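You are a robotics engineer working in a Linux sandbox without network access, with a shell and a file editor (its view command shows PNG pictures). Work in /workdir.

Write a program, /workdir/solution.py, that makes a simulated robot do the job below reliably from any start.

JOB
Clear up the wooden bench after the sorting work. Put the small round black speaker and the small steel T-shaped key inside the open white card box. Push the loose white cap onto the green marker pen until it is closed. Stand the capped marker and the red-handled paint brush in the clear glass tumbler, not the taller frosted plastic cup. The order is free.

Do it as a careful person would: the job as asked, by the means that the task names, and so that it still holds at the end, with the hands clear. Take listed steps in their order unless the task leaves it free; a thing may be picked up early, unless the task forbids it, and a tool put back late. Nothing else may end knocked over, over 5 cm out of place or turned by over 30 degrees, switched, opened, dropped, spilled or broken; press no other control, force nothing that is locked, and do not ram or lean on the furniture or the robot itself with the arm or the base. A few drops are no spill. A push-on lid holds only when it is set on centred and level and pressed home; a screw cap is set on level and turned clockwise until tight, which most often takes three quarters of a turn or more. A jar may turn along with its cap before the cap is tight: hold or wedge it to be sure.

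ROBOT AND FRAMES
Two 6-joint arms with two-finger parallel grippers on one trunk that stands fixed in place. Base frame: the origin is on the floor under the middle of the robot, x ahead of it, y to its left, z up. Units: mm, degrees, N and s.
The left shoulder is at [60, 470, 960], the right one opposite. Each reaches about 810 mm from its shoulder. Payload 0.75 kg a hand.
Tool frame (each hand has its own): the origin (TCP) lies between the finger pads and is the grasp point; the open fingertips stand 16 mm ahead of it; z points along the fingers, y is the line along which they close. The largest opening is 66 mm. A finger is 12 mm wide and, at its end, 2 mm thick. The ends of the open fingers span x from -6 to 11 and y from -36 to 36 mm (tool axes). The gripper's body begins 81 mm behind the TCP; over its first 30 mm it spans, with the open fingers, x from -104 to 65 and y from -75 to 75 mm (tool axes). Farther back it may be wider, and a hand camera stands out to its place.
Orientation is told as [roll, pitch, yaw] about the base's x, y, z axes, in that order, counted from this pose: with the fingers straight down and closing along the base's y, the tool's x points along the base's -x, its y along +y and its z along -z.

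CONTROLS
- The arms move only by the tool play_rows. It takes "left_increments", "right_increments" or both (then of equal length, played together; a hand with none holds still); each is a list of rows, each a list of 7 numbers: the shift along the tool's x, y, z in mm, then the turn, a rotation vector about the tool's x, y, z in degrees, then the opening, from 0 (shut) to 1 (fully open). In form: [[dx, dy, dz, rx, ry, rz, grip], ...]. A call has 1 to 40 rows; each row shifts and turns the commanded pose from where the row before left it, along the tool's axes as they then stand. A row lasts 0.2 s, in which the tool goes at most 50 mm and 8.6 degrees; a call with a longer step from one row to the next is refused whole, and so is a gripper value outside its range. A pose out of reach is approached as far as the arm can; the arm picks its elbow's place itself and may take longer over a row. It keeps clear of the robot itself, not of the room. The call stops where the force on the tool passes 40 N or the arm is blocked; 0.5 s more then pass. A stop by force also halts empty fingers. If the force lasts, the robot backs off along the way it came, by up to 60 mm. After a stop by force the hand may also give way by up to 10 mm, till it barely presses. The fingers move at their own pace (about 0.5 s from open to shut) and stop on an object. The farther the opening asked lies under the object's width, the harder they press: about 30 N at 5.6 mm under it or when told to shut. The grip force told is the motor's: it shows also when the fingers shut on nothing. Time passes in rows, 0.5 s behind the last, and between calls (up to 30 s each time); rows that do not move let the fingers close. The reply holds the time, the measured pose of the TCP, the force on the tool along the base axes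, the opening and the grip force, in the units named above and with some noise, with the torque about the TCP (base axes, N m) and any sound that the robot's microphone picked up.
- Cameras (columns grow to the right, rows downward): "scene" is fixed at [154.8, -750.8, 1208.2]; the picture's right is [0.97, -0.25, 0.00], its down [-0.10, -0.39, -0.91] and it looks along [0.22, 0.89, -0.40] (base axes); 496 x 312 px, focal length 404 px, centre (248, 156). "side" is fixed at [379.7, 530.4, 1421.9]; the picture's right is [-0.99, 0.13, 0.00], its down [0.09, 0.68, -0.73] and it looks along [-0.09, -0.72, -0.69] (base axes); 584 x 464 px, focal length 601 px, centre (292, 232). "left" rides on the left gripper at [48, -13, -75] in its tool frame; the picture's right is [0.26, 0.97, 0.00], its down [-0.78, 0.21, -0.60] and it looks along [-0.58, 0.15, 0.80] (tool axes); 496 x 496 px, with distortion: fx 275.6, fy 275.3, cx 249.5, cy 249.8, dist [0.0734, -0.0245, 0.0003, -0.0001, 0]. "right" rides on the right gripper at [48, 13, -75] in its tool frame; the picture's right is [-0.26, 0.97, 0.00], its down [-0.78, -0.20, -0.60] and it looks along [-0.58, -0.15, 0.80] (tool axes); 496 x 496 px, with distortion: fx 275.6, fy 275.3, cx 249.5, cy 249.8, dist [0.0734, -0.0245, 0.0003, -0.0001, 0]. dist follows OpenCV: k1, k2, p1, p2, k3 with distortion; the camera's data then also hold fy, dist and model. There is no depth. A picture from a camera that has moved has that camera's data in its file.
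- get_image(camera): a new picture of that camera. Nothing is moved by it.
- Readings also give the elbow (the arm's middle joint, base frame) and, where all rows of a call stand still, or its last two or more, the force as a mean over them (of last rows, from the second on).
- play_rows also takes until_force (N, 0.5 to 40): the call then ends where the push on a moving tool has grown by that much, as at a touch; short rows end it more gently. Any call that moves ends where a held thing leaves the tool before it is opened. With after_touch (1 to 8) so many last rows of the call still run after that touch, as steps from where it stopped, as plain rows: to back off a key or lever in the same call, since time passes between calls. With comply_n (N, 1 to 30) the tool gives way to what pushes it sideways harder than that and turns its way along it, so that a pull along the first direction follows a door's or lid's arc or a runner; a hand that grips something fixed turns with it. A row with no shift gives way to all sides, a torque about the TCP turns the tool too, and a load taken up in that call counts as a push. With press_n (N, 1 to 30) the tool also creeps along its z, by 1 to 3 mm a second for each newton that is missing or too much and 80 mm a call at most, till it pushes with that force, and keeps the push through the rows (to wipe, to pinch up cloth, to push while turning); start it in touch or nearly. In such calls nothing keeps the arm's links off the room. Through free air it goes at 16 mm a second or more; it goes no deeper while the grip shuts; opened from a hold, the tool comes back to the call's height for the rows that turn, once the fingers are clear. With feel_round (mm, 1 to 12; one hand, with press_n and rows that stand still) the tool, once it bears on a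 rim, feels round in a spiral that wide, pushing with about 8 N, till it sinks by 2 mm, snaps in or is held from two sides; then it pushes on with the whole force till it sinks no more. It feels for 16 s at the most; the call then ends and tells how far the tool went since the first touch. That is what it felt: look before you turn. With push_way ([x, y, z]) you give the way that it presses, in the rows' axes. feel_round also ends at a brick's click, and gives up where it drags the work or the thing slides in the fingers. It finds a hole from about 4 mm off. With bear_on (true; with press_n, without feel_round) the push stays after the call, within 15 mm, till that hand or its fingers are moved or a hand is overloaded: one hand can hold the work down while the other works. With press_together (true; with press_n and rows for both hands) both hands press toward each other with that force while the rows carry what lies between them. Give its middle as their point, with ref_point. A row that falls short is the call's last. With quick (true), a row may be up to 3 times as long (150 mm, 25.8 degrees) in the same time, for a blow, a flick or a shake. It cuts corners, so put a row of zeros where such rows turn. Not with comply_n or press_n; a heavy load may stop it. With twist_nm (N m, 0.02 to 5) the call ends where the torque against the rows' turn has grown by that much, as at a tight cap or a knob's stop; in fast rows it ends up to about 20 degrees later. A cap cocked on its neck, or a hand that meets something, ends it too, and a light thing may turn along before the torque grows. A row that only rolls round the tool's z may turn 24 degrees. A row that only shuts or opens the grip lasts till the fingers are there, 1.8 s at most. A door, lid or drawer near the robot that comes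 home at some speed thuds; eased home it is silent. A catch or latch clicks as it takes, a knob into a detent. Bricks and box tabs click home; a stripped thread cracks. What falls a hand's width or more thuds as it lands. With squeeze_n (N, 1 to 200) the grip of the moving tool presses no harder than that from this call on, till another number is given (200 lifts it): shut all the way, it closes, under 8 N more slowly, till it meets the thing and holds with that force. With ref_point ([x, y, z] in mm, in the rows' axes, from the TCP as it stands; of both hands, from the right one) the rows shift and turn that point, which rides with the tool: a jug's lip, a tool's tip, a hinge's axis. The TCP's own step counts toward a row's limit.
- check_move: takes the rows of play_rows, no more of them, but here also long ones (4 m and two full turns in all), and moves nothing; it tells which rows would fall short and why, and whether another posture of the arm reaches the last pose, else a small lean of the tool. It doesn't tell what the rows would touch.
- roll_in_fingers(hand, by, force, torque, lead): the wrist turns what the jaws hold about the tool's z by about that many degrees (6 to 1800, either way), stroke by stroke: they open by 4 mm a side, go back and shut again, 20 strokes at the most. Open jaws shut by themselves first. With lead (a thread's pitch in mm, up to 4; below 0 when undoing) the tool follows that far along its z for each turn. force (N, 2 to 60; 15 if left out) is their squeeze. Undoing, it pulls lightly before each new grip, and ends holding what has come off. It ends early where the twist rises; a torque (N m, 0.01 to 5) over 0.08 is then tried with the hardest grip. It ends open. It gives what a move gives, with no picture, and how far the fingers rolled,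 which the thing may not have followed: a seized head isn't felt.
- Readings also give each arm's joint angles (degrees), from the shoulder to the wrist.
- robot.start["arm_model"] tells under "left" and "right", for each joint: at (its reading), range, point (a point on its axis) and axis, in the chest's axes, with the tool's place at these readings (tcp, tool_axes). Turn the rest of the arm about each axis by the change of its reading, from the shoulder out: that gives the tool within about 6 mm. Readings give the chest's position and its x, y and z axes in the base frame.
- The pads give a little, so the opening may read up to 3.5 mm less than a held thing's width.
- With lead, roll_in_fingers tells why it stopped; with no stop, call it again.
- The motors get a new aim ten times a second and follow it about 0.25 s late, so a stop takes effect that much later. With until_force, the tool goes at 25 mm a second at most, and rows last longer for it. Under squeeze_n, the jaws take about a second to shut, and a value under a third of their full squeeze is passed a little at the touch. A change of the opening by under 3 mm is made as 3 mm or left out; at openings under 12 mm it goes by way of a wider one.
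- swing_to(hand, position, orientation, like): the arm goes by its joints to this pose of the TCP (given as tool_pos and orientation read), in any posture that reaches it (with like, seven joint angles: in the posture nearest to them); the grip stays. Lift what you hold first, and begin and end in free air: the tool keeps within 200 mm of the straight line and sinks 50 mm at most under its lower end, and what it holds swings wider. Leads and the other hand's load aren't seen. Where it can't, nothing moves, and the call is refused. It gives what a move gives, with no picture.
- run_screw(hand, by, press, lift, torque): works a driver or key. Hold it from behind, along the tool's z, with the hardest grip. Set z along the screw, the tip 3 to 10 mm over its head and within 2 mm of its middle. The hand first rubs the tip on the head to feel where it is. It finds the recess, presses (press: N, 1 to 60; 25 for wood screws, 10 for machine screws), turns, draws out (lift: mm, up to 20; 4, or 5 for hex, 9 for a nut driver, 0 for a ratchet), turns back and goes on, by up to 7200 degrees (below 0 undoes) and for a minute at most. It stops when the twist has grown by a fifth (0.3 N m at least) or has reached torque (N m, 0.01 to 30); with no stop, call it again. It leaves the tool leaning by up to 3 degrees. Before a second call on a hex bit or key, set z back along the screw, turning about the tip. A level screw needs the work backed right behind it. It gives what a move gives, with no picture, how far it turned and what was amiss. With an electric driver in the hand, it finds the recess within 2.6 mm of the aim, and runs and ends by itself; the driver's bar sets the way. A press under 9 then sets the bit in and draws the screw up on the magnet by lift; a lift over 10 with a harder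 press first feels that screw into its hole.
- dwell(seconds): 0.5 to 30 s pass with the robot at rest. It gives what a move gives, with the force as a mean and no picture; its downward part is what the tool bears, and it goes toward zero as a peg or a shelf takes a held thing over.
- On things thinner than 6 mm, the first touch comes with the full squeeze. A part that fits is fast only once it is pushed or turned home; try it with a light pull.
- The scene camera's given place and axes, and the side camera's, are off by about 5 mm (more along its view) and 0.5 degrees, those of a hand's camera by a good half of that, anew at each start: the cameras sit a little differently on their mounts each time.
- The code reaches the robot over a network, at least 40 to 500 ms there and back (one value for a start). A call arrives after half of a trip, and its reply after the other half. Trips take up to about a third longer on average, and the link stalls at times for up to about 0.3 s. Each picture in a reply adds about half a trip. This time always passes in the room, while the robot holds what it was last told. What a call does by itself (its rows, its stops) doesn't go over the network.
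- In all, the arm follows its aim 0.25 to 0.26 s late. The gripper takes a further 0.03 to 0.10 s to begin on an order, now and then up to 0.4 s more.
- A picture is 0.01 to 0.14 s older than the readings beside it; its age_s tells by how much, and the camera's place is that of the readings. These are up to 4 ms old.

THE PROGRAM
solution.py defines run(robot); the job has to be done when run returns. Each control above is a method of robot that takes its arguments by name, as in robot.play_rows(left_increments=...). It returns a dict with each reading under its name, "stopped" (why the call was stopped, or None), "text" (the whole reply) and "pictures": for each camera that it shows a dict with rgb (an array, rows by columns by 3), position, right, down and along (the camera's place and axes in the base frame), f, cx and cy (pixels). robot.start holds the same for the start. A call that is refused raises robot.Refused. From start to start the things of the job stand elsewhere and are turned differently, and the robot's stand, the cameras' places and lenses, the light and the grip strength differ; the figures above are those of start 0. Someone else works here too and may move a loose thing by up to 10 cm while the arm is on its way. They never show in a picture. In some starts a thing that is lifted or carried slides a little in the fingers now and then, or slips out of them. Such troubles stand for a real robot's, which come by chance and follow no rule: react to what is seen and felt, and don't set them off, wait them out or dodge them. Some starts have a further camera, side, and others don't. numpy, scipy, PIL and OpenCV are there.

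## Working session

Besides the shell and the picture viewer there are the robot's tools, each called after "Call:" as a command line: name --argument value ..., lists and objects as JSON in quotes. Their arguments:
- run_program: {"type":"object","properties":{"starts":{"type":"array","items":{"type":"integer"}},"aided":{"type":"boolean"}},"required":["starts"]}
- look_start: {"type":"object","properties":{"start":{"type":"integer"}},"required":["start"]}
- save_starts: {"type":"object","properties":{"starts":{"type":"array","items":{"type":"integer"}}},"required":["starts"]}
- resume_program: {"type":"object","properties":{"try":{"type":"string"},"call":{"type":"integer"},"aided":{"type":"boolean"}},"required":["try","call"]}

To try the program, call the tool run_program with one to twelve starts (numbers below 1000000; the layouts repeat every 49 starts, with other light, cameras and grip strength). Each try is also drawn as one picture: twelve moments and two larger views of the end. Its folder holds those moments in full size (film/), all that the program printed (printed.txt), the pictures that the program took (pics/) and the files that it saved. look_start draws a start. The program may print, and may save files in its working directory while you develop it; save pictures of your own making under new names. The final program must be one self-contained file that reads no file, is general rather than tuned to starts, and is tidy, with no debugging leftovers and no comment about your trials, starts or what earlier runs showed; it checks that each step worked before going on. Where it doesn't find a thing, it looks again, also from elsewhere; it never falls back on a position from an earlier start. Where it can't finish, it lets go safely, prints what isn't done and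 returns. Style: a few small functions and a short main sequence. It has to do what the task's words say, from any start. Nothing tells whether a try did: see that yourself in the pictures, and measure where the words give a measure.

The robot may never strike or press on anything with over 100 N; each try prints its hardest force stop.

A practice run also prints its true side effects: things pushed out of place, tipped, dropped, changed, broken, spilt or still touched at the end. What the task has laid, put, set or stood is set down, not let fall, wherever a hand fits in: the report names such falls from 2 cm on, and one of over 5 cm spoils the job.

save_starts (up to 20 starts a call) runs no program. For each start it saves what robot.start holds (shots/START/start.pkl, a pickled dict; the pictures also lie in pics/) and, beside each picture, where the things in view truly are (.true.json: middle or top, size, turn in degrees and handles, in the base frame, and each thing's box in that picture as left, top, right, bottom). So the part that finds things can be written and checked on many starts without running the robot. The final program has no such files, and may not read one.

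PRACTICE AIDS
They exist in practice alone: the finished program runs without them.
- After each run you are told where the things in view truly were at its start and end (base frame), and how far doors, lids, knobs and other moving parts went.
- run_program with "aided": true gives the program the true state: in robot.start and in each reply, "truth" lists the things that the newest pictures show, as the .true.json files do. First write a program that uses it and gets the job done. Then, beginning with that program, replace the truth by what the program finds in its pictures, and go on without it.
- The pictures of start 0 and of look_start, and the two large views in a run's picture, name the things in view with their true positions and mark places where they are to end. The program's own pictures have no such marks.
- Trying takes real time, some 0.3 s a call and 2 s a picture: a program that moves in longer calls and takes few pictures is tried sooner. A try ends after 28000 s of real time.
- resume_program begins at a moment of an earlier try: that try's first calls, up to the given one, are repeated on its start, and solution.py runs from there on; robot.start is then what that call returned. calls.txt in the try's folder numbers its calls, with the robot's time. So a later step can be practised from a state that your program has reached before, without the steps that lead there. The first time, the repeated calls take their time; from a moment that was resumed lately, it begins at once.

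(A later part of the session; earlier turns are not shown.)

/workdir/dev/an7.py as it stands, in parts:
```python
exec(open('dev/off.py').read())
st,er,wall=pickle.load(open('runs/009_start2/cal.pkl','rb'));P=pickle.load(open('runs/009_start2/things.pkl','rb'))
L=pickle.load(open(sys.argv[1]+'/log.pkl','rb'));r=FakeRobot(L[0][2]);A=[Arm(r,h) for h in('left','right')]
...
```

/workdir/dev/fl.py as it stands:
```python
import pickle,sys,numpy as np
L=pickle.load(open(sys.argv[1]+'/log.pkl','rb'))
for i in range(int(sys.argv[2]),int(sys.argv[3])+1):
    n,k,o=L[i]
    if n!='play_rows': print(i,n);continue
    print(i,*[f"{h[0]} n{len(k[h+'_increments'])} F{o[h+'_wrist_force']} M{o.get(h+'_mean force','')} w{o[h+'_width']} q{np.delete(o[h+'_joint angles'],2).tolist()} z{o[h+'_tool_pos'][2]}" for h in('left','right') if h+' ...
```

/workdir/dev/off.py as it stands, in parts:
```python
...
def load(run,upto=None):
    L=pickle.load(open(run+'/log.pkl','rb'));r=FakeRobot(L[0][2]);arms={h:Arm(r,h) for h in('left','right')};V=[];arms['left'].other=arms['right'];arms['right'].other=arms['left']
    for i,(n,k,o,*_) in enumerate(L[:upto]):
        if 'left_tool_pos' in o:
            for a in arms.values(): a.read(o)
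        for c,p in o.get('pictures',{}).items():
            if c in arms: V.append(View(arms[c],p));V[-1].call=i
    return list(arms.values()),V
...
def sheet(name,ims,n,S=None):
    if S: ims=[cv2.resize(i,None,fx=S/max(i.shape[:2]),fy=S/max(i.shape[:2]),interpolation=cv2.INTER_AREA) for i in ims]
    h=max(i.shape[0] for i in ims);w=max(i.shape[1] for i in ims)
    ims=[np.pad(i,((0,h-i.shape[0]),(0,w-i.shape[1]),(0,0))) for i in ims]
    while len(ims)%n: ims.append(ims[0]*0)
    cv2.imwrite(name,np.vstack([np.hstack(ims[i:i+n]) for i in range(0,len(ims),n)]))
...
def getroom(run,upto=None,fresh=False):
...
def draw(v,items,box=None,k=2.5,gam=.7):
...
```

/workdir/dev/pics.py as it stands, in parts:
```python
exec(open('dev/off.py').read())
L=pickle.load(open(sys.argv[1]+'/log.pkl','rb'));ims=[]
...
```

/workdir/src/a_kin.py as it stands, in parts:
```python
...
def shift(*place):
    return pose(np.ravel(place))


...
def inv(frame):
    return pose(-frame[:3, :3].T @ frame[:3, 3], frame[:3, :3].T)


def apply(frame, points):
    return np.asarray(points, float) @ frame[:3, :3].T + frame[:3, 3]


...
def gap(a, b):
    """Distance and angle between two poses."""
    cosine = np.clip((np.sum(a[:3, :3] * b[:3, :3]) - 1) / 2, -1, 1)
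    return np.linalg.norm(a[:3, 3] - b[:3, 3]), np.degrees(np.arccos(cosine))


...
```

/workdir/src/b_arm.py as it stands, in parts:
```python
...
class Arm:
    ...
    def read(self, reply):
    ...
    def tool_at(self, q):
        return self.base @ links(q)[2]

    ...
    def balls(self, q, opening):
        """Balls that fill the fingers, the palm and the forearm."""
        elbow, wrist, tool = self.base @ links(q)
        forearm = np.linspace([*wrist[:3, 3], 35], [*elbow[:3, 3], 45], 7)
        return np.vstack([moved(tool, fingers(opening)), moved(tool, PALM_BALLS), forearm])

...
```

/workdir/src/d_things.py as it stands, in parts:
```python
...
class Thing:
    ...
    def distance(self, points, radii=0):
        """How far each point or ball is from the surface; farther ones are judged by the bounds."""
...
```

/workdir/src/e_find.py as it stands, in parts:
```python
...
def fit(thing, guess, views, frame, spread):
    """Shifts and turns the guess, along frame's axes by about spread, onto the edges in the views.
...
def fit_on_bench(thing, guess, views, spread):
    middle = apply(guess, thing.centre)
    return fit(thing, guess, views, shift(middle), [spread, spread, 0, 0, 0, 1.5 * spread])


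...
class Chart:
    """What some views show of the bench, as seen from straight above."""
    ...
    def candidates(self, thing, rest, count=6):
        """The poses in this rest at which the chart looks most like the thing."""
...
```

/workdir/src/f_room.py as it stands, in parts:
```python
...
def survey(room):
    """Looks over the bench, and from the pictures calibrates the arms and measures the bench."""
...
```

View /workdir/v/p.png

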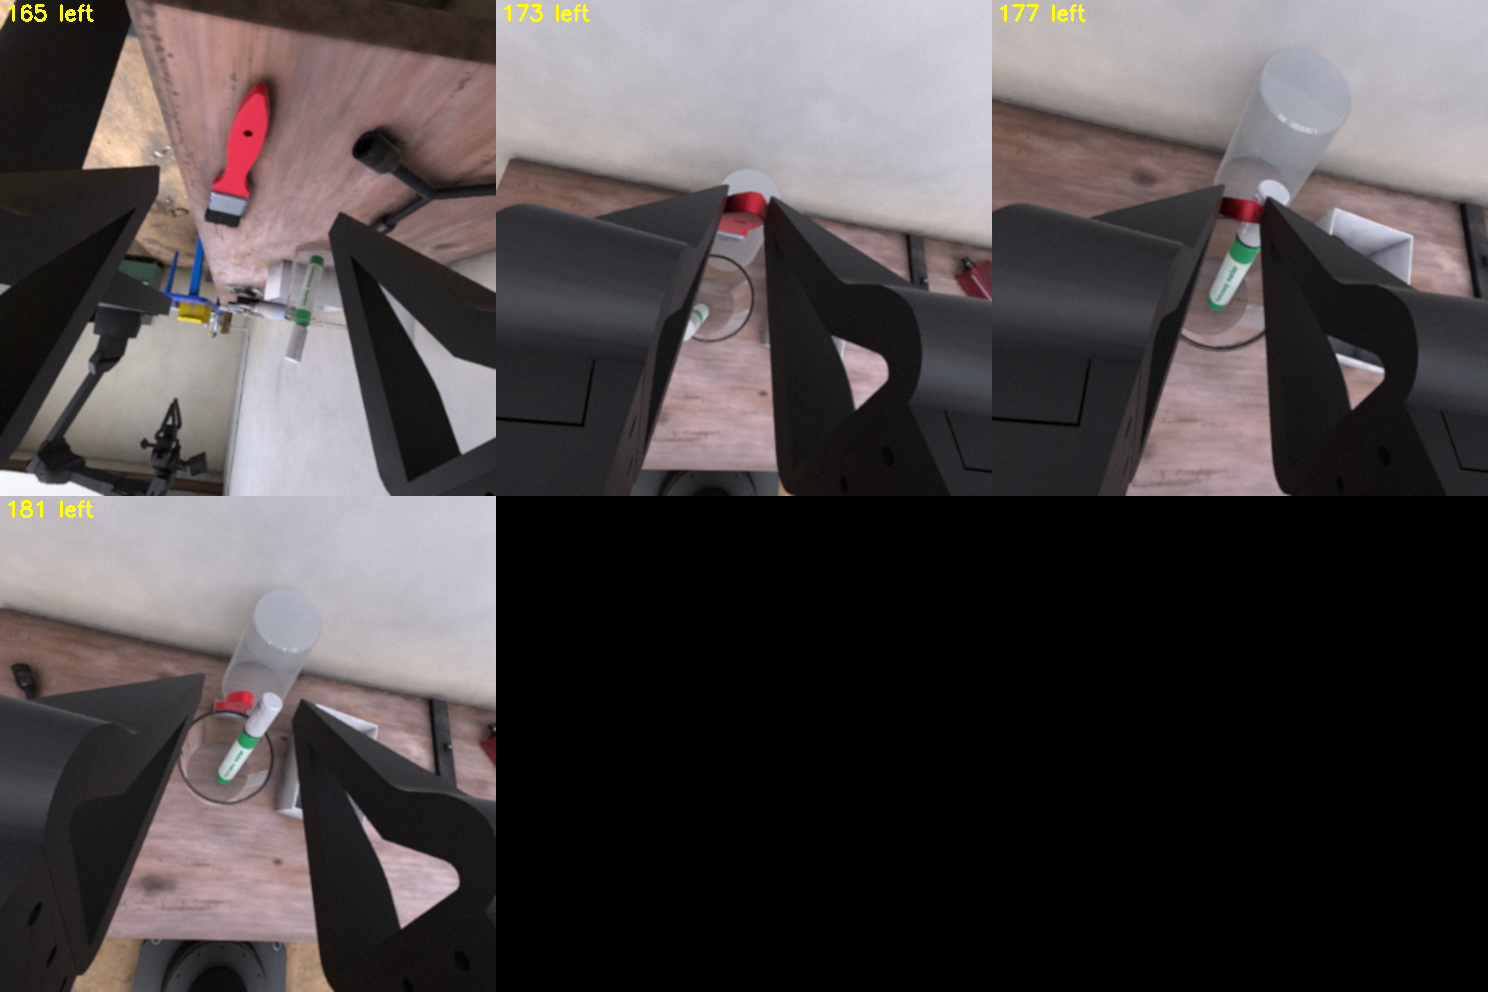

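```bash
cd /workdir; cat > dev/multi.py <<'E'
exec(open('dev/off.py').read())
ims=[]
for a in sys.argv[1:]:
    run,cs=a.split(':');L=pickle.load(open('runs/'+run.replace('_','_start')+'/log.pkl','rb'))
    for c0 in cs.split(','):
        r=list(map(int,c0.split('-')))
        for i in range(r[0],min(r[-1]+1,len(L))):
            for c,p in L[i][2].get('pictures',{}).items():
                if p['rgb'] is None: continue
                im=p['rgb'][:,:,::-1].copy();cv2.putText(im,'%s %d %s'%(run,i,c),(5,20),0,.7,(0,255,255),2);ims.append(im)
sheet('v/p.png',ims,min(len(ims),3 if len(ims)<10 else 4),None if len(ims)<10 else 400)
E
python dev/multi.py 017_2:98-106 017_11:92-100 017_12:79-87; python dev/fl.py runs/017_start2 97 106;  python dev/fl.py runs/017_start11 91 100
```

```text
97 r n28 F[-24.0, -16.5, 1.0] M w37.8 q[35.5, 53.8, 50.6, -3.2, 46.8, 9.8] z839.8  
98 get_image
99 r n5 F[25.2, 16.4, -5.7] M w37.8 q[35.6, 52.1, 57.5, -5.0, 39.4, 12.4] z825.5  
100 r n8 F[-14.3, -10.4, 13.4] M w37.8 q[35.9, 54.7, 57.1, -7.0, 34.4, 13.8] z808.1  
101 r n14 F[-19.1, -14.6, 26.8] M w37.8 q[35.9, 54.7, 57.7, -7.3, 32.7, 13.9] z807.1  
102 get_image
103 r n5 F[-7.2, -5.3, 26.0] M[-11.2, -7.82, 26.32] w45.8 q[36.2, 54.8, 57.6, -7.2, 32.7, 13.9] z807.0  
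104 r n7 F[13.7, 12.5, 12.5] M w45.8 q[36.1, 50.9, 64.0, -6.6, 32.9, 14.0] z807.6  
105 r n7 F[-3.3, -0.6, -7.2] M w45.8 q[36.0, 50.3, 63.0, -5.0, 40.1, 13.5] z809.7  
106 get_image
91 r n39 F[3.7, 2.7, 4.0] M w35.9 q[44.1, 53.0, 48.8, -3.8, 73.8, -130.4] z833.5  
92 get_image
93 r n5 F[-18.5, -18.5, 0.7] M w35.9 q[43.8, 56.2, 44.9, -0.9, 76.1, -131.6] z820.0  
94 r n10 F[4.9, 6.3, 13.8] M w35.5 q[43.8, 59.3, 46.9, -1.0, 70.0, -131.7] z779.8  
95 r n10 F[-12.0, -7.2, 25.1] M w35.5 q[43.9, 59.3, 47.1, -1.2, 69.0, -131.9] z778.5  
96 get_image
97 r n5 F[-4.6, 0.0, 25.4] M[-5.29, -1.8, 25.73] w35.9 q[43.9, 59.3, 47.0, -1.3, 68.9, -131.9] z778.8  
98 r n4 F[10.9, 13.2, 3.2] M w39.4 q[43.4, 58.5, 48.1, -0.9, 71.3, -131.9] z780.5  
99 r n7 F[-2.4, -0.9, -9.2] M w39.4 q[43.0, 57.0, 46.3, -0.8, 77.6, -131.8] z805.3  
100 get_image
```

View /workdir/v/p.png

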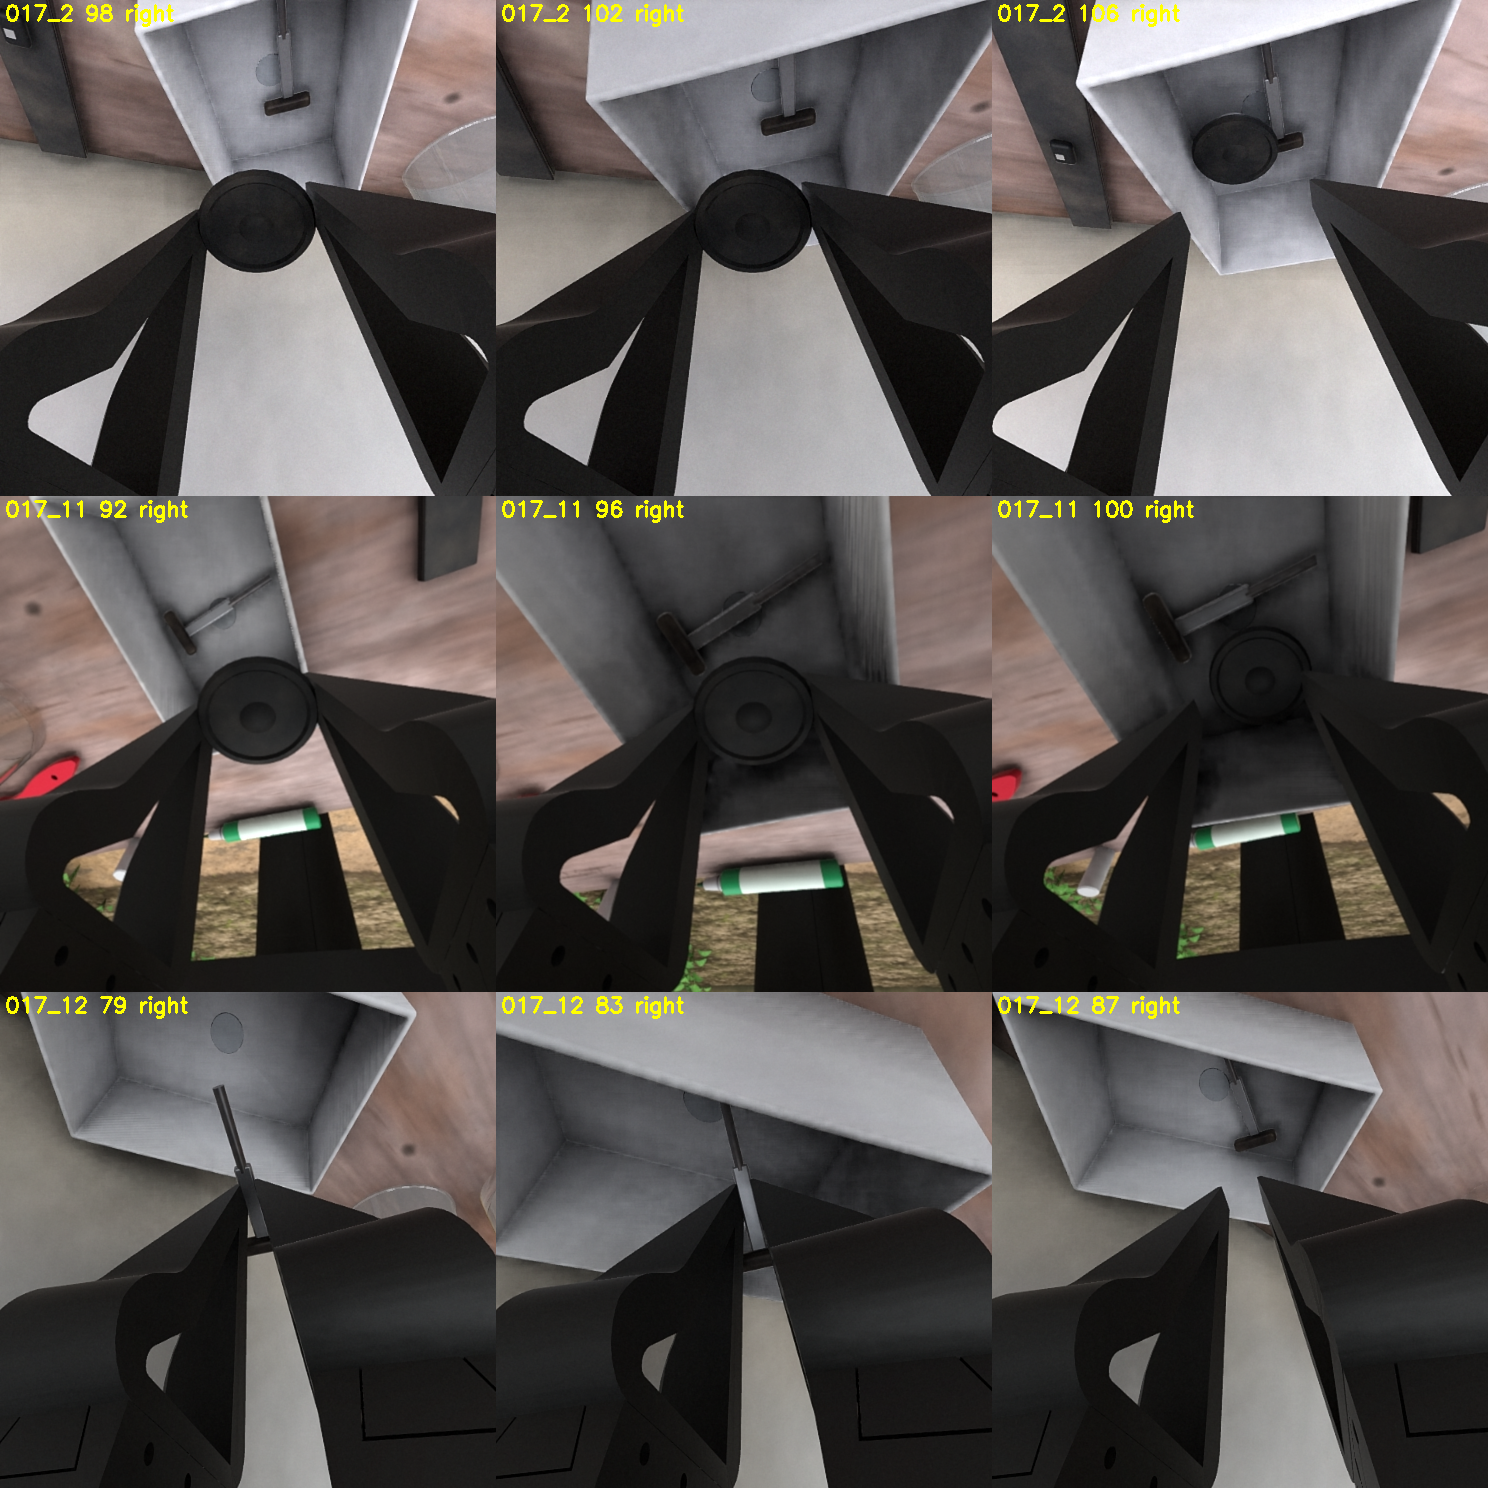

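```bash
cd /workdir; export OMP_NUM_THREADS=1; grep 'put' runs/017_start11/notes.txt | head -8; grep put runs/017_start12/notes.txt | head -8; cat > dev/t_box.py <<'E'
exec(open('dev/off.py').read())
def note(*w): pass
ims=[]
for a in sys.argv[1:]:
    run,c0,c1=a.split(':');run='runs/'+run.replace('_','_start');c0,c1=int(c0),int(c1)
    room=getroom(run,c1+1);P=pickle.load(open(run+'/things.pkl','rb'));box=room['box'];box.pose=P['box'][0]
    V={v.call:v for v in room.survey}
    for c in (c0,c1):
        v=V[c];at,s=max((fit_on_bench(box,box.pose,[v],k) for k in (2,5)),key=lambda p:p[1])
        tool=v.arm.tool_at(v.read_q+v.arm.errors[:6]);loc=inv(at)@tool
        print(a,c,round(s,2),np.round(gap(at,box.pose),1),'tool in box',loc[:3,3],'z',loc[:3,2],'y',loc[:3,1])
        box.pose=at
        ims.append(draw(v,[(box,at,(0,0,255))],box=248,k=1.2))
    w=v.arm.width;b=v.arm.balls(v.read_q+v.arm.errors[:6],w);d=box.distance(b[:,:3],b[:,3]);k=np.argsort(d)[:3]
    print('  w',w,'least',d[k],apply(inv(tool),b[k,:3]).tolist())
    pts=apply(inv(tool)@at,box.points[box.points[:,2]>57]);
    for sg in(1,-1):
        p=pts[pts[:,1]*sg>0];p=p[(np.abs(p[:,0])<40)];
        if len(p): p=p[np.argsort(p[:,0])][::4];print('  rim',sg,' '.join('(%d %d %d)'%(x,abs(y)-w/2,z) for x,y,z in p))
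sheet('v/p.png',ims,2)
E
python dev/t_box.py 017_2:98:102 017_11:92:96 017_12:79:83
```

```text
65 put the key in the box [  4.  -2.   8. 189.  10. -19.] 3.4
73 put the key in the box [  1.  -1.   9. 190.  12. -13.] 2.8
79 put [ 0.2 -1.1  1.6]
83 put the speaker in the box [  6.  12.   4. 234.  15. -12.] 13.0
83 put the speaker in the box [-33.  14.   6. 291.  21.  -0.] 17.0
90 put the speaker in the box [-27. -14.   4. 131.   2.  -5.] 9.4
96 put [ 3.9  6.6 19.8]
330 put the brush in the tumbler [  5.  12.   2. 169.  11.   7.] 9.0
68 put the key in the box [-18.  -5.   9.  26. -16.  19.] 5.1
76 put the key in the box [ 15.  -7.   5.  28. -18.   1.] 4.5
83 put [ 4.7  2.8 11.6]
87 put the speaker in the box [-18. -13.  11.  43. -17.  12.] 29.9
87 put the speaker in the box [  8.  -8.  10. 179. -12. -10.] 29.8
97 put the speaker in the box [  8.  -6.   5. 175. -17. -15.] 18.7
103 put [0.6 1.2 0.4]
153 put the marker in the tumbler [-14.  15.   2. 234.  -8.  -9.] 4.2
017_2:98:102 98 0.41 [0.2 0.5] tool in box [-17.95 -15.81 105.48] z [ 0.49 -0.01 -0.87] y [-0.03  1.   -0.03]
017_2:98:102 102 0.46 [1.8 0.6] tool in box [-10.38 -13.06  72.89] z [ 0.58 -0.01 -0.81] y [-0.04  1.   -0.04]
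  w 37.8 least [0.33 1.75 2.62] [[4.150000000000006, -20.12500000000003, 14.799999999999997], [4.5, -20.650000000000006, 11.999999999999986], [2.842170943040401e-14, -20.125, 14.799999999999983]]
  rim 1 (-39 27 44) (-36 27 42) (-33 28 39) (-29 27 37) (-27 27 35) (-23 28 32) (-20 28 30) (-17 28 28) (-14 29 26) (-10 28 23) (-8 28 21) (-4 29 19) (-1 28 16) (1 28 15) (4 30 12) (8 29 9) (10 29 8) (14 30 5) (18 29 3) (20 29 1) (23 30 -1) (27 30 -3) (30 30 -5) (33 31 -7) (37 30 -10) (39 30 -12)
  rim -1 (-38 5 47) (-35 3 44) (-33 3 43) (-29 4 40) (-26 3 38) (-23 3 36) (-19 4 33) (-16 3 31) (-14 2 29) (-10 3 26) (-7 2 24) (-4 2 22) (-1 3 20) (2 2 17) (4 2 15) (8 2 13) (12 1 10) (14 1 8) (17 2 6) (21 1 3) (24 1 2) (27 2 0) (31 0 -3) (33 0 -4) (36 1 -7)
017_11:92:96 92 0.5 [10.2  0.1] tool in box [-17.98 -18.85  98.35] z [ 0.08  0.04 -1.  ] y [-0.08 -1.   -0.04]
017_11:92:96 96 0.37 [11.   0.5] tool in box [-8.44 -1.13 43.64] z [ 0.05  0.07 -1.  ] y [-0.08 -0.99 -0.07]
  w 35.5 least [-1.8  -1.44 -0.99] [[8.564999999999998, 26.025, -19.000000000000007], [0.0, 26.024999999999984, -19.0], [-8.565000000000026, 26.025, -19.0]]
  rim 1 (-39 17 -18) (-36 17 -18) (-31 18 -18) (-27 16 -18) (-24 16 -18) (-20 17 -17) (-16 15 -17) (-13 15 -17) (-8 16 -17) (-4 14 -17) (-1 14 -16) (3 15 -16) (7 14 -16) (10 13 -16) (14 14 -16) (19 13 -15) (22 12 -15) (26 13 -15) (30 12 -15) (33 12 -14) (38 12 -14)
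  rim -1 (-39 15 -13) (-36 16 -13) (-31 17 -13) (-27 16 -13) (-24 16 -13) (-20 18 -12) (-15 17 -12) (-12 17 -12) (-8 19 -12) (-4 18 -11) (-1 18 -11) (3 20 -11) (7 19 -11) (10 19 -11) (14 21 -10) (19 20 -10) (22 20 -10) (26 21 -10) (31 21 -10) (34 21 -9) (38 22 -9)
017_12:79:83 79 0.61 [3.6 1.4] tool in box [ 25.73 -12.27 107.27] z [-0.02 -0.3  -0.95] y [ 0.89  0.43 -0.16]
017_12:79:83 83 0.79 [6.4 1.7] tool in box [20.35 -9.96 45.67] z [ 0.01 -0.34 -0.94] y [ 0.87  0.47 -0.16]
  w 4.8 least [11.51 11.7  11.8 ] [[11.920000000000016, 15.600000000000023, -42.00000000000001], [-7.3499999999999925, -8.649999999999977, -9.999999999999995], [10.050000000000015, 13.149999999999977, -30.000000000000004]]
  rim 1 (-39 11 -2) (-39 9 -2) (-37 6 -2) (-36 6 -2) (-36 16 -4) (-34 1 -2) (-33 0 -2) (-33 18 -5) (-31 19 -6) (-30 19 -7) (-28 22 -8) (-25 22 -9) (-23 23 -9) (-22 25 -10) (-19 26 -11) (-17 26 -12) (-16 29 -13) (-13 29 -14) (-11 30 -14) (-10 32 -15) (-7 33 -16) (-5 33 -17) (-3 36 -18) (-1 36 -19) (0 37 -19) (2 39 -20) (4 40 -21) (6 40 -22) (8 43 -23) (10 43 -24) (12 44 -25) (14 46 -26) (15 46 -26) (16 43 -26) (18 42 -26) (21 35 -26) (22 33 -26) (24 32 -26) (27 25 -26) (28 23 -26) (30 22 -27) (33 15 -26) (34 12 -26) (36 11 -27) (38 5 -27)
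  rim -1 (-31 -1 -2) (-28 1 -3) (-27 4 -3) (-26 8 -2) (-23 13 -2) (-21 14 -3) (-20 17 -3) (-17 24 -2) (-15 24 -3) (-14 27 -3) (-11 34 -3) (-10 35 -3) (-8 37 -3) (-5 44 -3) (-4 45 -3) (-2 47 -3) (0 54 -3) (1 55 -3) (3 58 -3) (5 64 -3) (7 65 -3) (8 68 -4) (11 74 -3) (13 77 -3) (13 76 -4) (16 75 -5) (17 73 -6) (19 72 -6) (22 72 -7) (23 69 -8) (25 69 -9) (28 68 -10) (30 66 -11) (31 65 -11) (34 65 -12) (36 62 -13) (37 62 -14)
```

View /workdir/v/p.png

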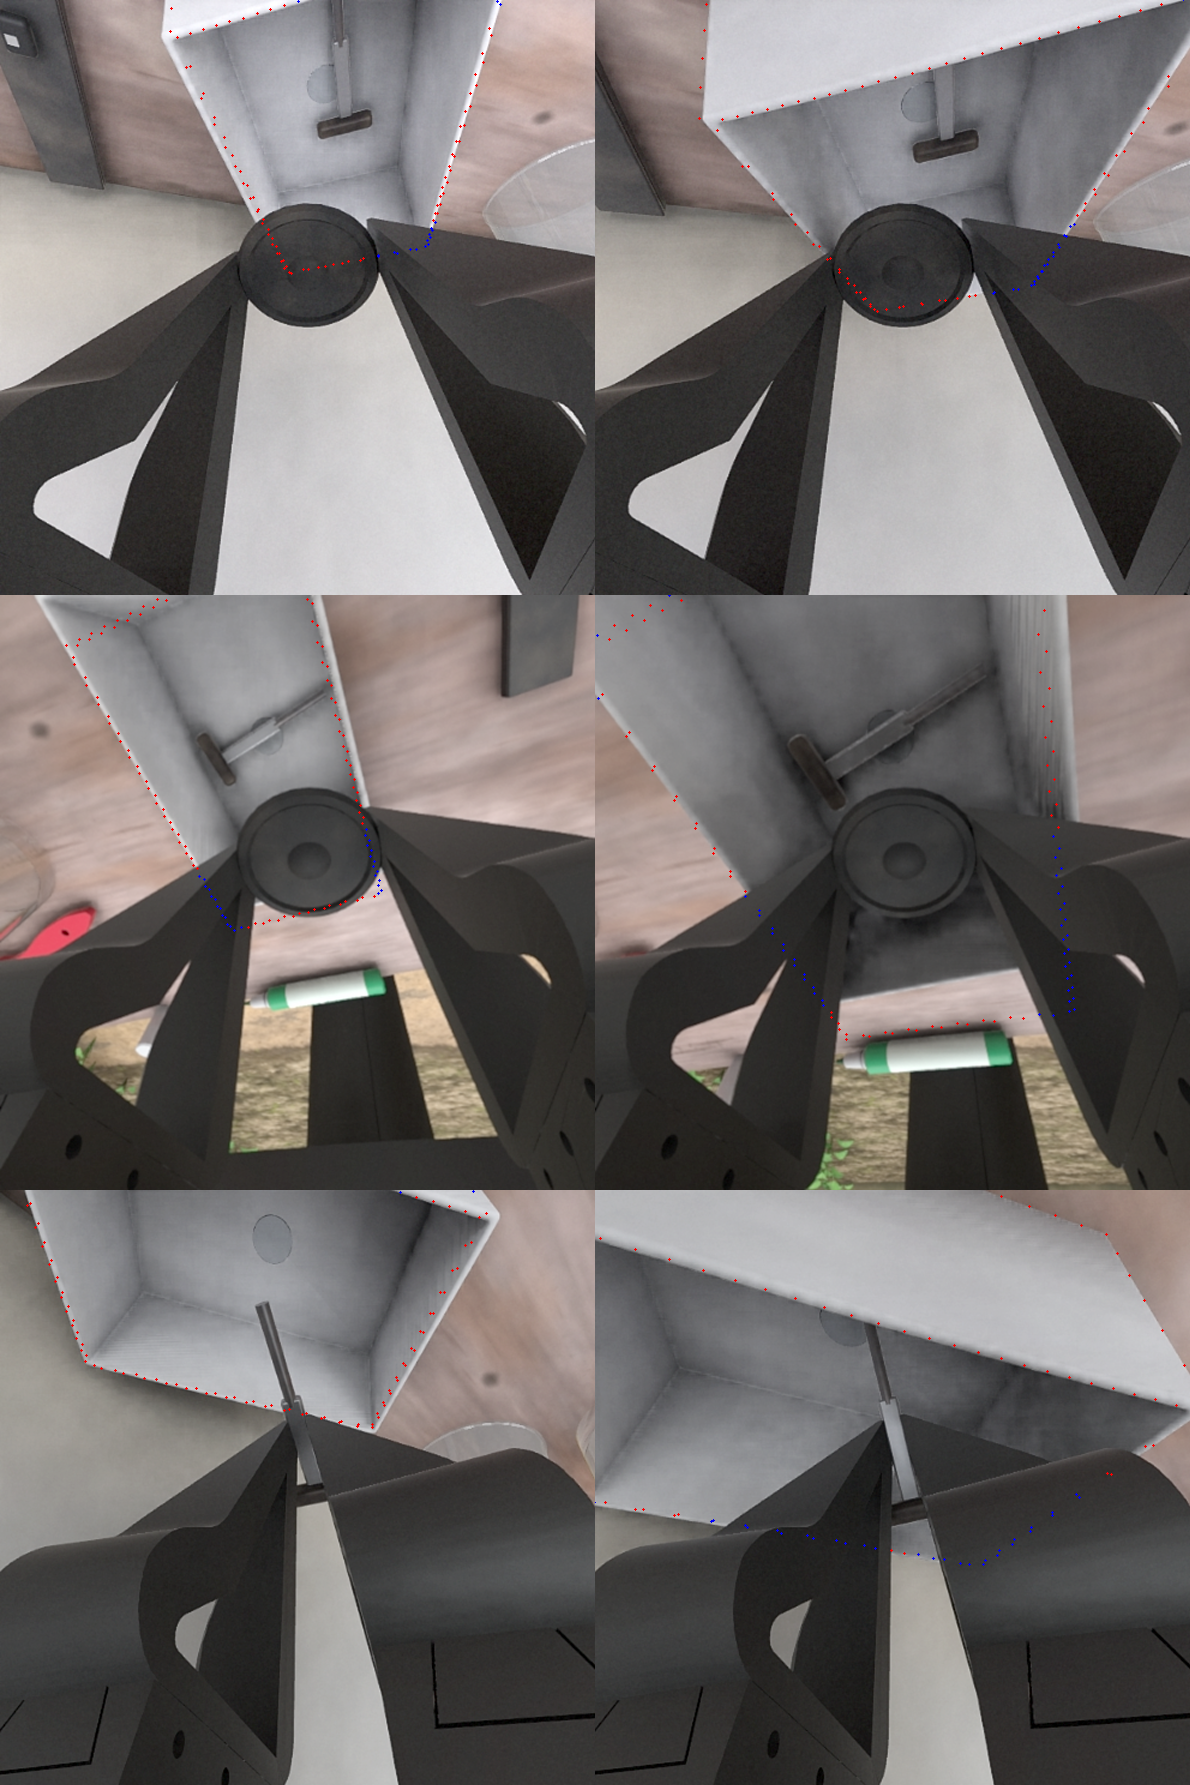

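```bash
cd /workdir; export OMP_NUM_THREADS=1; python dev/fl.py runs/017_start12 79 87; echo; python dev/fl.py runs/017_start7 165 181; grep 'the brush' runs/017_start7/notes.txt runs/017_start12/notes.txt; python dev/fl.py runs/017_start12 166 178; python dev/multi.py 017_7:165,177,185 017_12:166,189,197 017_2:166,175 017_3:188
```

```text
79 get_image
80 r n5 F[24.4, 16.7, -4.5] M w4.8 q[31.1, 48.4, 60.1, 1.4, 52.9, -28.4] z829.7  
81 r n10 F[6.8, 3.1, 7.4] M w4.8 q[31.1, 52.7, 61.7, 1.4, 46.5, -27.6] z781.5  
82 r n6 F[-12.3, -7.9, 14.2] M w4.8 q[31.2, 53.4, 60.8, 1.1, 46.0, -27.7] z780.7  
83 get_image
84 r n5 F[3.3, 2.5, 0.7] M[3.21, 1.65, 0.61] w12.8 q[31.3, 53.4, 60.8, 0.8, 46.0, -27.6] z780.6  
85 r n6 F[22.8, 14.0, -7.4] M w12.8 q[31.3, 50.1, 66.4, 1.6, 46.5, -28.4] z782.2  
86 r n7 F[-2.1, -1.6, -9.1] M w12.8 q[31.3, 45.6, 64.9, 1.5, 52.7, -28.2] z831.5  
87 get_image

165 get_image
166 r n8 F[-16.9, -19.6, 6.5] M w44.0 q[47.2, 61.3, 53.6, 39.6, 47.8, -82.1] z765.4  
167 r n6 F[-15.8, -18.4, 7.9] M w44.0 q[47.5, 62.6, 52.9, 40.9, 46.8, -83.3] z757.7  
168 r n2 F[-19.9, -21.2, 6.2] M w44.0 q[47.7, 63.4, 50.9, 39.9, 48.0, -82.1] z758.3  
169 r n2 F[22.3, 22.6, -10.9] M w44.0 q[47.8, 63.4, 51.2, 40.0, 47.3, -82.2] z757.3  
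170 r n2 F[15.1, 17.0, -9.5] M w44.0 q[47.8, 63.1, 51.8, 40.1, 47.9, -82.2] z756.9  
171 r n2 F[16.3, 18.0, -10.0] M w44.0 q[47.8, 62.7, 52.5, 40.7, 46.9, -83.1] z758.3  
172 r n4 F[-17.5, -19.9, 6.0] M w44.0 q[47.8, 62.9, 52.3, 40.1, 46.9, -81.9] z757.1  
173 r n5 F[-15.6, -16.6, 6.4] M[-16.43, -18.49, 6.74] w0.0 q[47.7, 63.0, 51.8, 40.3, 47.0, -81.9] z758.7  
174 r n5 F[2.5, 1.3, 3.6] M[-3.03, -4.54, 4.08] w65.9 q[47.7, 63.4, 51.3, 40.2, 47.5, -81.8] z757.3  
175 r n12 F[17.9, 19.7, -8.4] M w65.9 q[45.8, 52.4, 61.3, 40.1, 49.4, -82.8] z816.8  
176 r n2 F[19.0, 19.8, -8.2] M w65.9 q[44.3, 51.0, 64.5, 41.0, 48.7, -86.3] z814.7  
177 get_image
178 r n9 F[-19.6, -21.9, 5.8] M w44.0 q[48.6, 63.6, 48.5, 37.7, 48.4, -78.3] z767.6  
179 r n7 F[-11.7, -14.9, 7.7] M w44.0 q[49.5, 65.4, 47.0, 37.9, 47.1, -78.0] z757.9  
180 r n3 F[-19.3, -22.3, 6.5] M w44.0 q[49.6, 67.0, 44.4, 37.8, 48.2, -76.9] z754.2  
181 r n5 F[-2.0, -3.1, 4.6] M[-6.97, -8.58, 5.36] w0.0 q[49.7, 67.2, 43.7, 37.4, 48.8, -76.5] z755.5  
runs/017_start7/notes.txt:162 take the brush [-51.  94. -11.  -7.] 12.8
runs/017_start7/notes.txt:162 put the brush in the tumbler [ -4.  -9.   2. 157.  -0.   0.] 2.6
runs/017_start7/notes.txt:162 take the brush [-51. 305.  10.   6.] 16.6
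runs/017_start7/notes.txt:162 put the brush in the tumbler [ -3.  -9.   2. 156.   1.   0.] 2.8
runs/017_start7/notes.txt:162 take the brush [-52. 101. -37.  -2.] 1.8
runs/017_start7/notes.txt:162 put the brush in the tumbler [ -1. -10.   2. 351.   6.  -4.] 4.4
runs/017_start7/notes.txt:175 take the brush [-52. 113. -11.  -7.] 12.7
runs/017_start7/notes.txt:175 put the brush in the tumbler [ -4.  -9.   2. 157.   1.   1.] 2.7
runs/017_start7/notes.txt:175 take the brush [-51. 242.  11.   7.] 16.5
runs/017_start7/notes.txt:175 put the brush in the tumbler [ -4.  -9.   2. 159.   1.   1.] 2.7
runs/017_start7/notes.txt:175 take the brush [-52.  24. -37.  -2.] 1.9
runs/017_start7/notes.txt:175 put the brush in the tumbler [ -1. -10.   2. 349.   6.  -3.] 4.3
runs/017_start7/notes.txt:183 take the brush [-51. 128. -16.  -8.] 11.9
runs/017_start7/notes.txt:183 put the brush in the tumbler [ -3.  -9.   2. 161.   0.   0.] 2.8
runs/017_start7/notes.txt:183 take the brush [-52. 313.  15.   8.] 16.1
runs/017_start7/notes.txt:183 put the brush in the tumbler [ -3.  -9.   2. 161.   1.   1.] 2.8
runs/017_start7/notes.txt:183 take the brush [-52. 127. -37.  -7.] 3.3
runs/017_start7/notes.txt:183 put the brush in the tumbler [ -1. -10.   2. 347.   5.  -4.] 4.4
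runs/017_start12/notes.txt:164 take the brush [-15.  90.  14.  -8.] 28.2
runs/017_start12/notes.txt:164 put the brush in the tumbler [ 15.   8.   7. 190.  20.  19.] 21.2
runs/017_start12/notes.txt:164 take the brush [-15. 231. -22.   7.] 31.2
runs/017_start12/notes.txt:164 put the brush in the tumbler [  7.  12.   2. 173.  18.  11.] 15.0
runs/017_start12/notes.txt:175 put the brush in the tumbler [  2.  12.   2. 172.  19.  18.] 14.4
runs/017_start12/notes.txt:185 take the brush [-21. 125.  -5.  -6.] 15.4
runs/017_start12/notes.txt:185 put the brush in the tumbler [  0.  -9.   2. 348.  -8.  -0.] 4.9
runs/017_start12/notes.txt:185 take the brush [-16. 207.   8.   8.] 21.3
runs/017_start12/notes.txt:185 put the brush in the tumbler [ -0.  -7.   2. 356.  -1.  -0.] 3.3
runs/017_start12/notes.txt:195 take the brush [-22.  51.  -3.  -5.] 15.4
runs/017_start12/notes.txt:195 put the brush in the tumbler [ -1.  -8.   2. 348.  -8.   1.] 5.0
runs/017_start12/notes.txt:195 take the brush [-16. 241.   9.   8.] 21.2
runs/017_start12/notes.txt:195 put the brush in the tumbler [  0.  -8.   2. 355.  -0.   0.] 3.3
166 get_image
167 l n8 F[-10.6, 11.9, 6.3] M w39.6 q[47.3, 40.4, 89.8, 4.4, 27.7, -28.4] z771.3  
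168 l n7 F[-11.9, 12.2, 4.0] M w39.6 q[47.3, 42.8, 87.8, 4.9, 27.8, -28.8] z758.8  
169 l n2 F[8.7, -11.5, -8.0] M w39.6 q[47.1, 42.9, 87.6, 4.9, 28.1, -28.7] z758.4  
170 l n2 F[13.9, -13.0, -8.2] M w39.6 q[47.1, 42.9, 88.2, 4.8, 27.9, -28.7] z755.6  
171 l n2 F[4.6, -2.9, -10.0] M w39.6 q[47.1, 42.7, 88.4, 4.8, 27.5, -28.7] z757.5  
172 l n2 F[3.6, -4.1, -9.7] M w39.6 q[47.2, 42.6, 88.3, 5.0, 27.5, -29.2] z758.6  
173 l n4 F[-10.5, 12.0, 4.9] M w39.6 q[47.2, 42.8, 88.0, 4.9, 27.3, -28.6] z758.8  
174 l n5 F[-4.1, 3.8, 5.0] M[-4.67, 5.31, 4.71] w14.4 q[47.2, 42.8, 88.0, 5.2, 27.0, -28.7] z759.2  
175 l n9 F[12.0, -14.2, -8.9] M w14.4 q[47.2, 35.3, 91.0, 4.4, 32.0, -27.6] z807.2  
176 l n34 F[-4.7, 1.5, 0.2] M w0.0 q[27.9, 48.6, 75.9, 111.0, 67.0, -110.7] z953.6 stopped in row 33 (left hand): the held thing left the tool; the commanded pose is now the measured one 
177 l n37 F[8.2, -9.7, -3.6] M w0.0 q[50.4, 32.0, 68.9, -19.2, 71.0, -109.7] z939.0  
178 get_image
```

View /workdir/v/p.png

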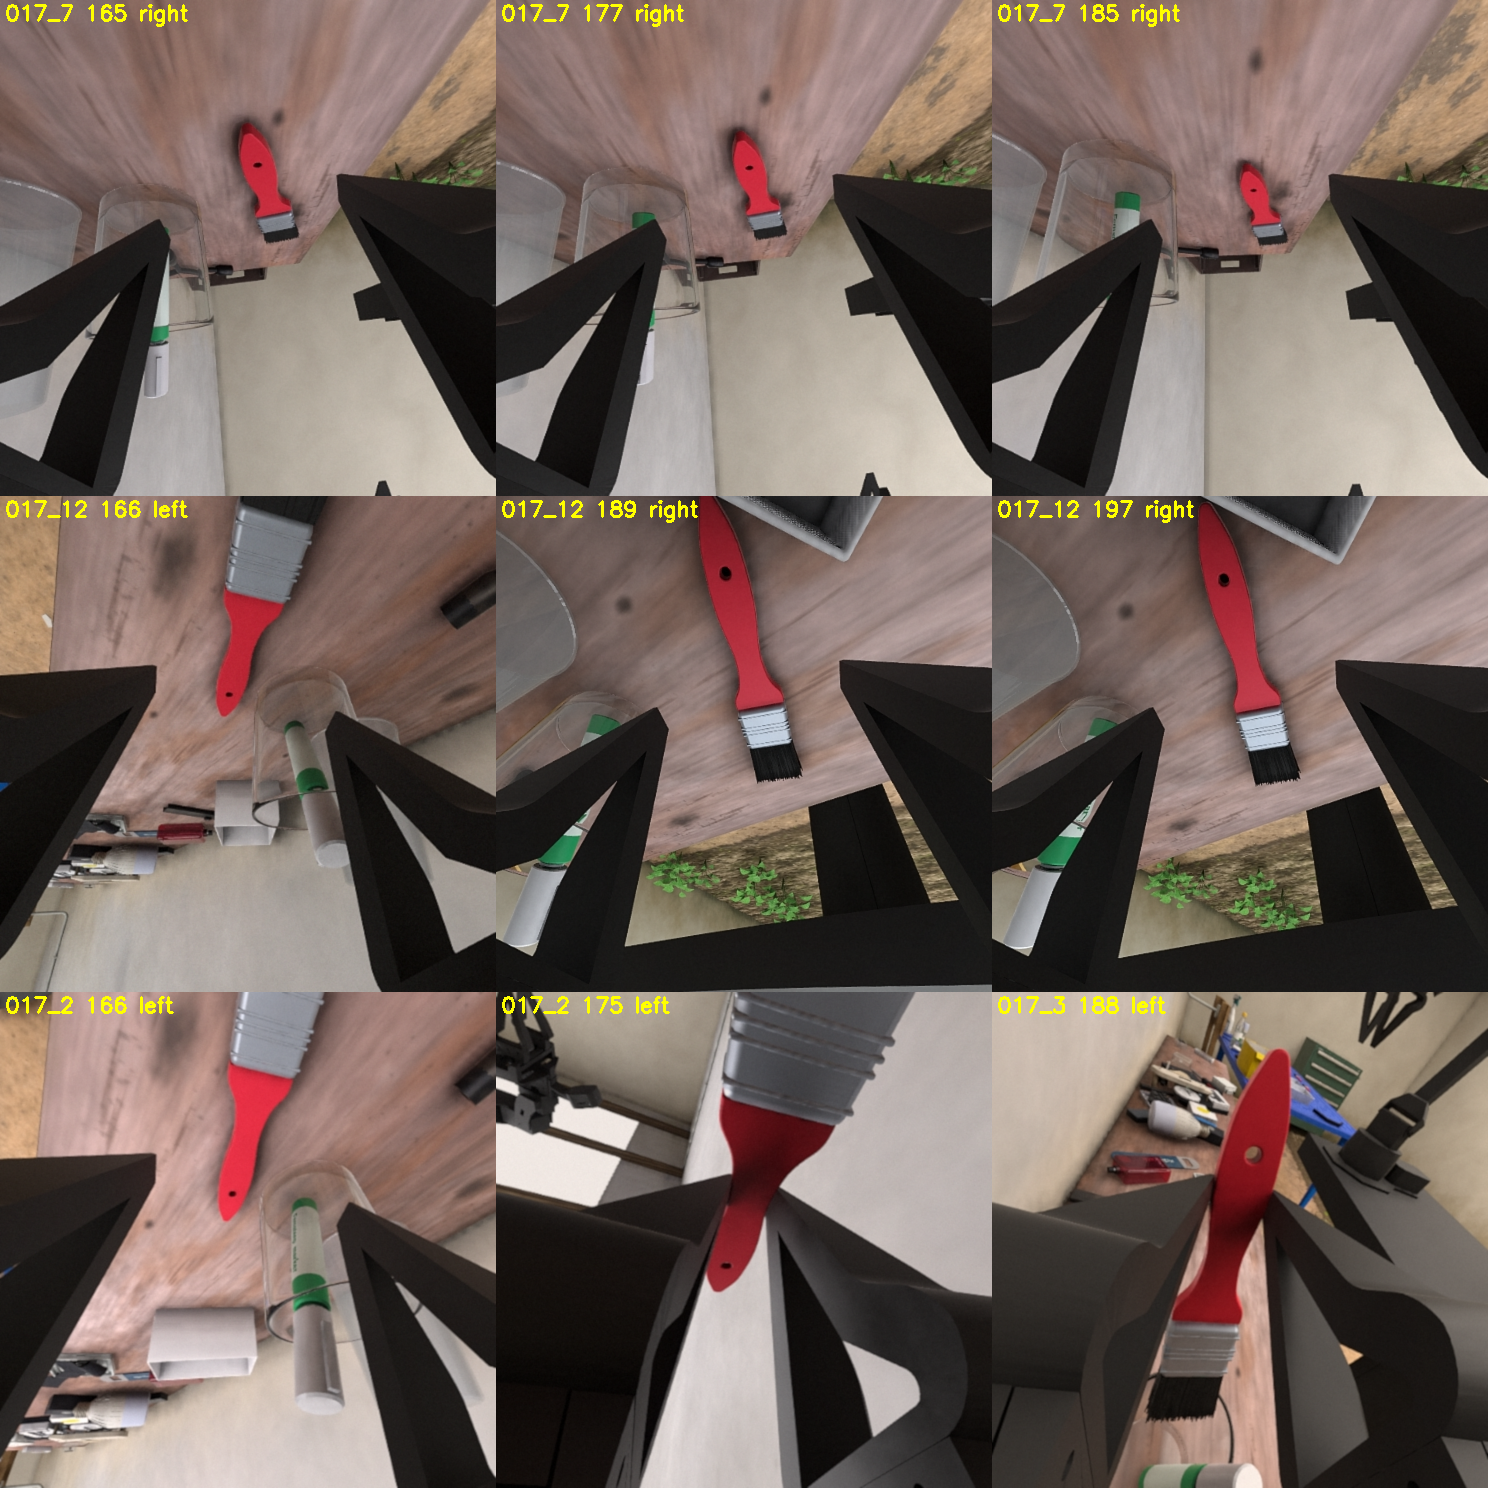

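```bash
cd /workdir; export OMP_NUM_THREADS=1; cat > dev/t_brush.py <<'E'
exec(open('dev/off.py').read())
def note(*w): pass
ims=[]
for a in sys.argv[1:]:
    run,c=a.split(':');run='runs/'+run.replace('_','_start');c=int(c)
    room=getroom(run,c+1);th=room['brush'];v=room.survey[-1]
    g=max(Chart([v],room.wall).candidates(th,th.rests[0]),key=lambda p:p[1])[0]
    if a[:6]!='017_12' or c<170: g=pickle.load(open(run+'/things.pkl','rb'))['brush'][0]
    t0=time.time();at,s=max((fit(th,g,[v],shift(apply(g,th.centre)),[k,k,2,0,0,1.5*k]) for k in (2,5,8)),key=lambda p:p[1])
    print(a,round(s,2),at[:3,3],round(time.time()-t0,2))
    ims.append(draw(v,[(th,at,(0,255,0))],k=3))
sheet('v/p.png',ims,3,600)
E
python dev/t_brush.py 017_12:189 017_12:166 017_1:165 017_2:166 017_3:180 017_11:332
```

```text
017_12:189 0.6 [135.27 -86.4    1.9 ] 0.13
017_12:166 0.63 [86.89 63.77  0.7 ] 0.1
017_1:165 0.85 [ 47.2  249.89   5.53] 0.09
017_2:166 0.5 [ 89.88 153.89   1.09] 0.12
017_3:180 0.0 [ 58.64 106.26   6.16] 0.11
017_11:332 0.86 [ 89.94 180.99   0.74] 0.1
```

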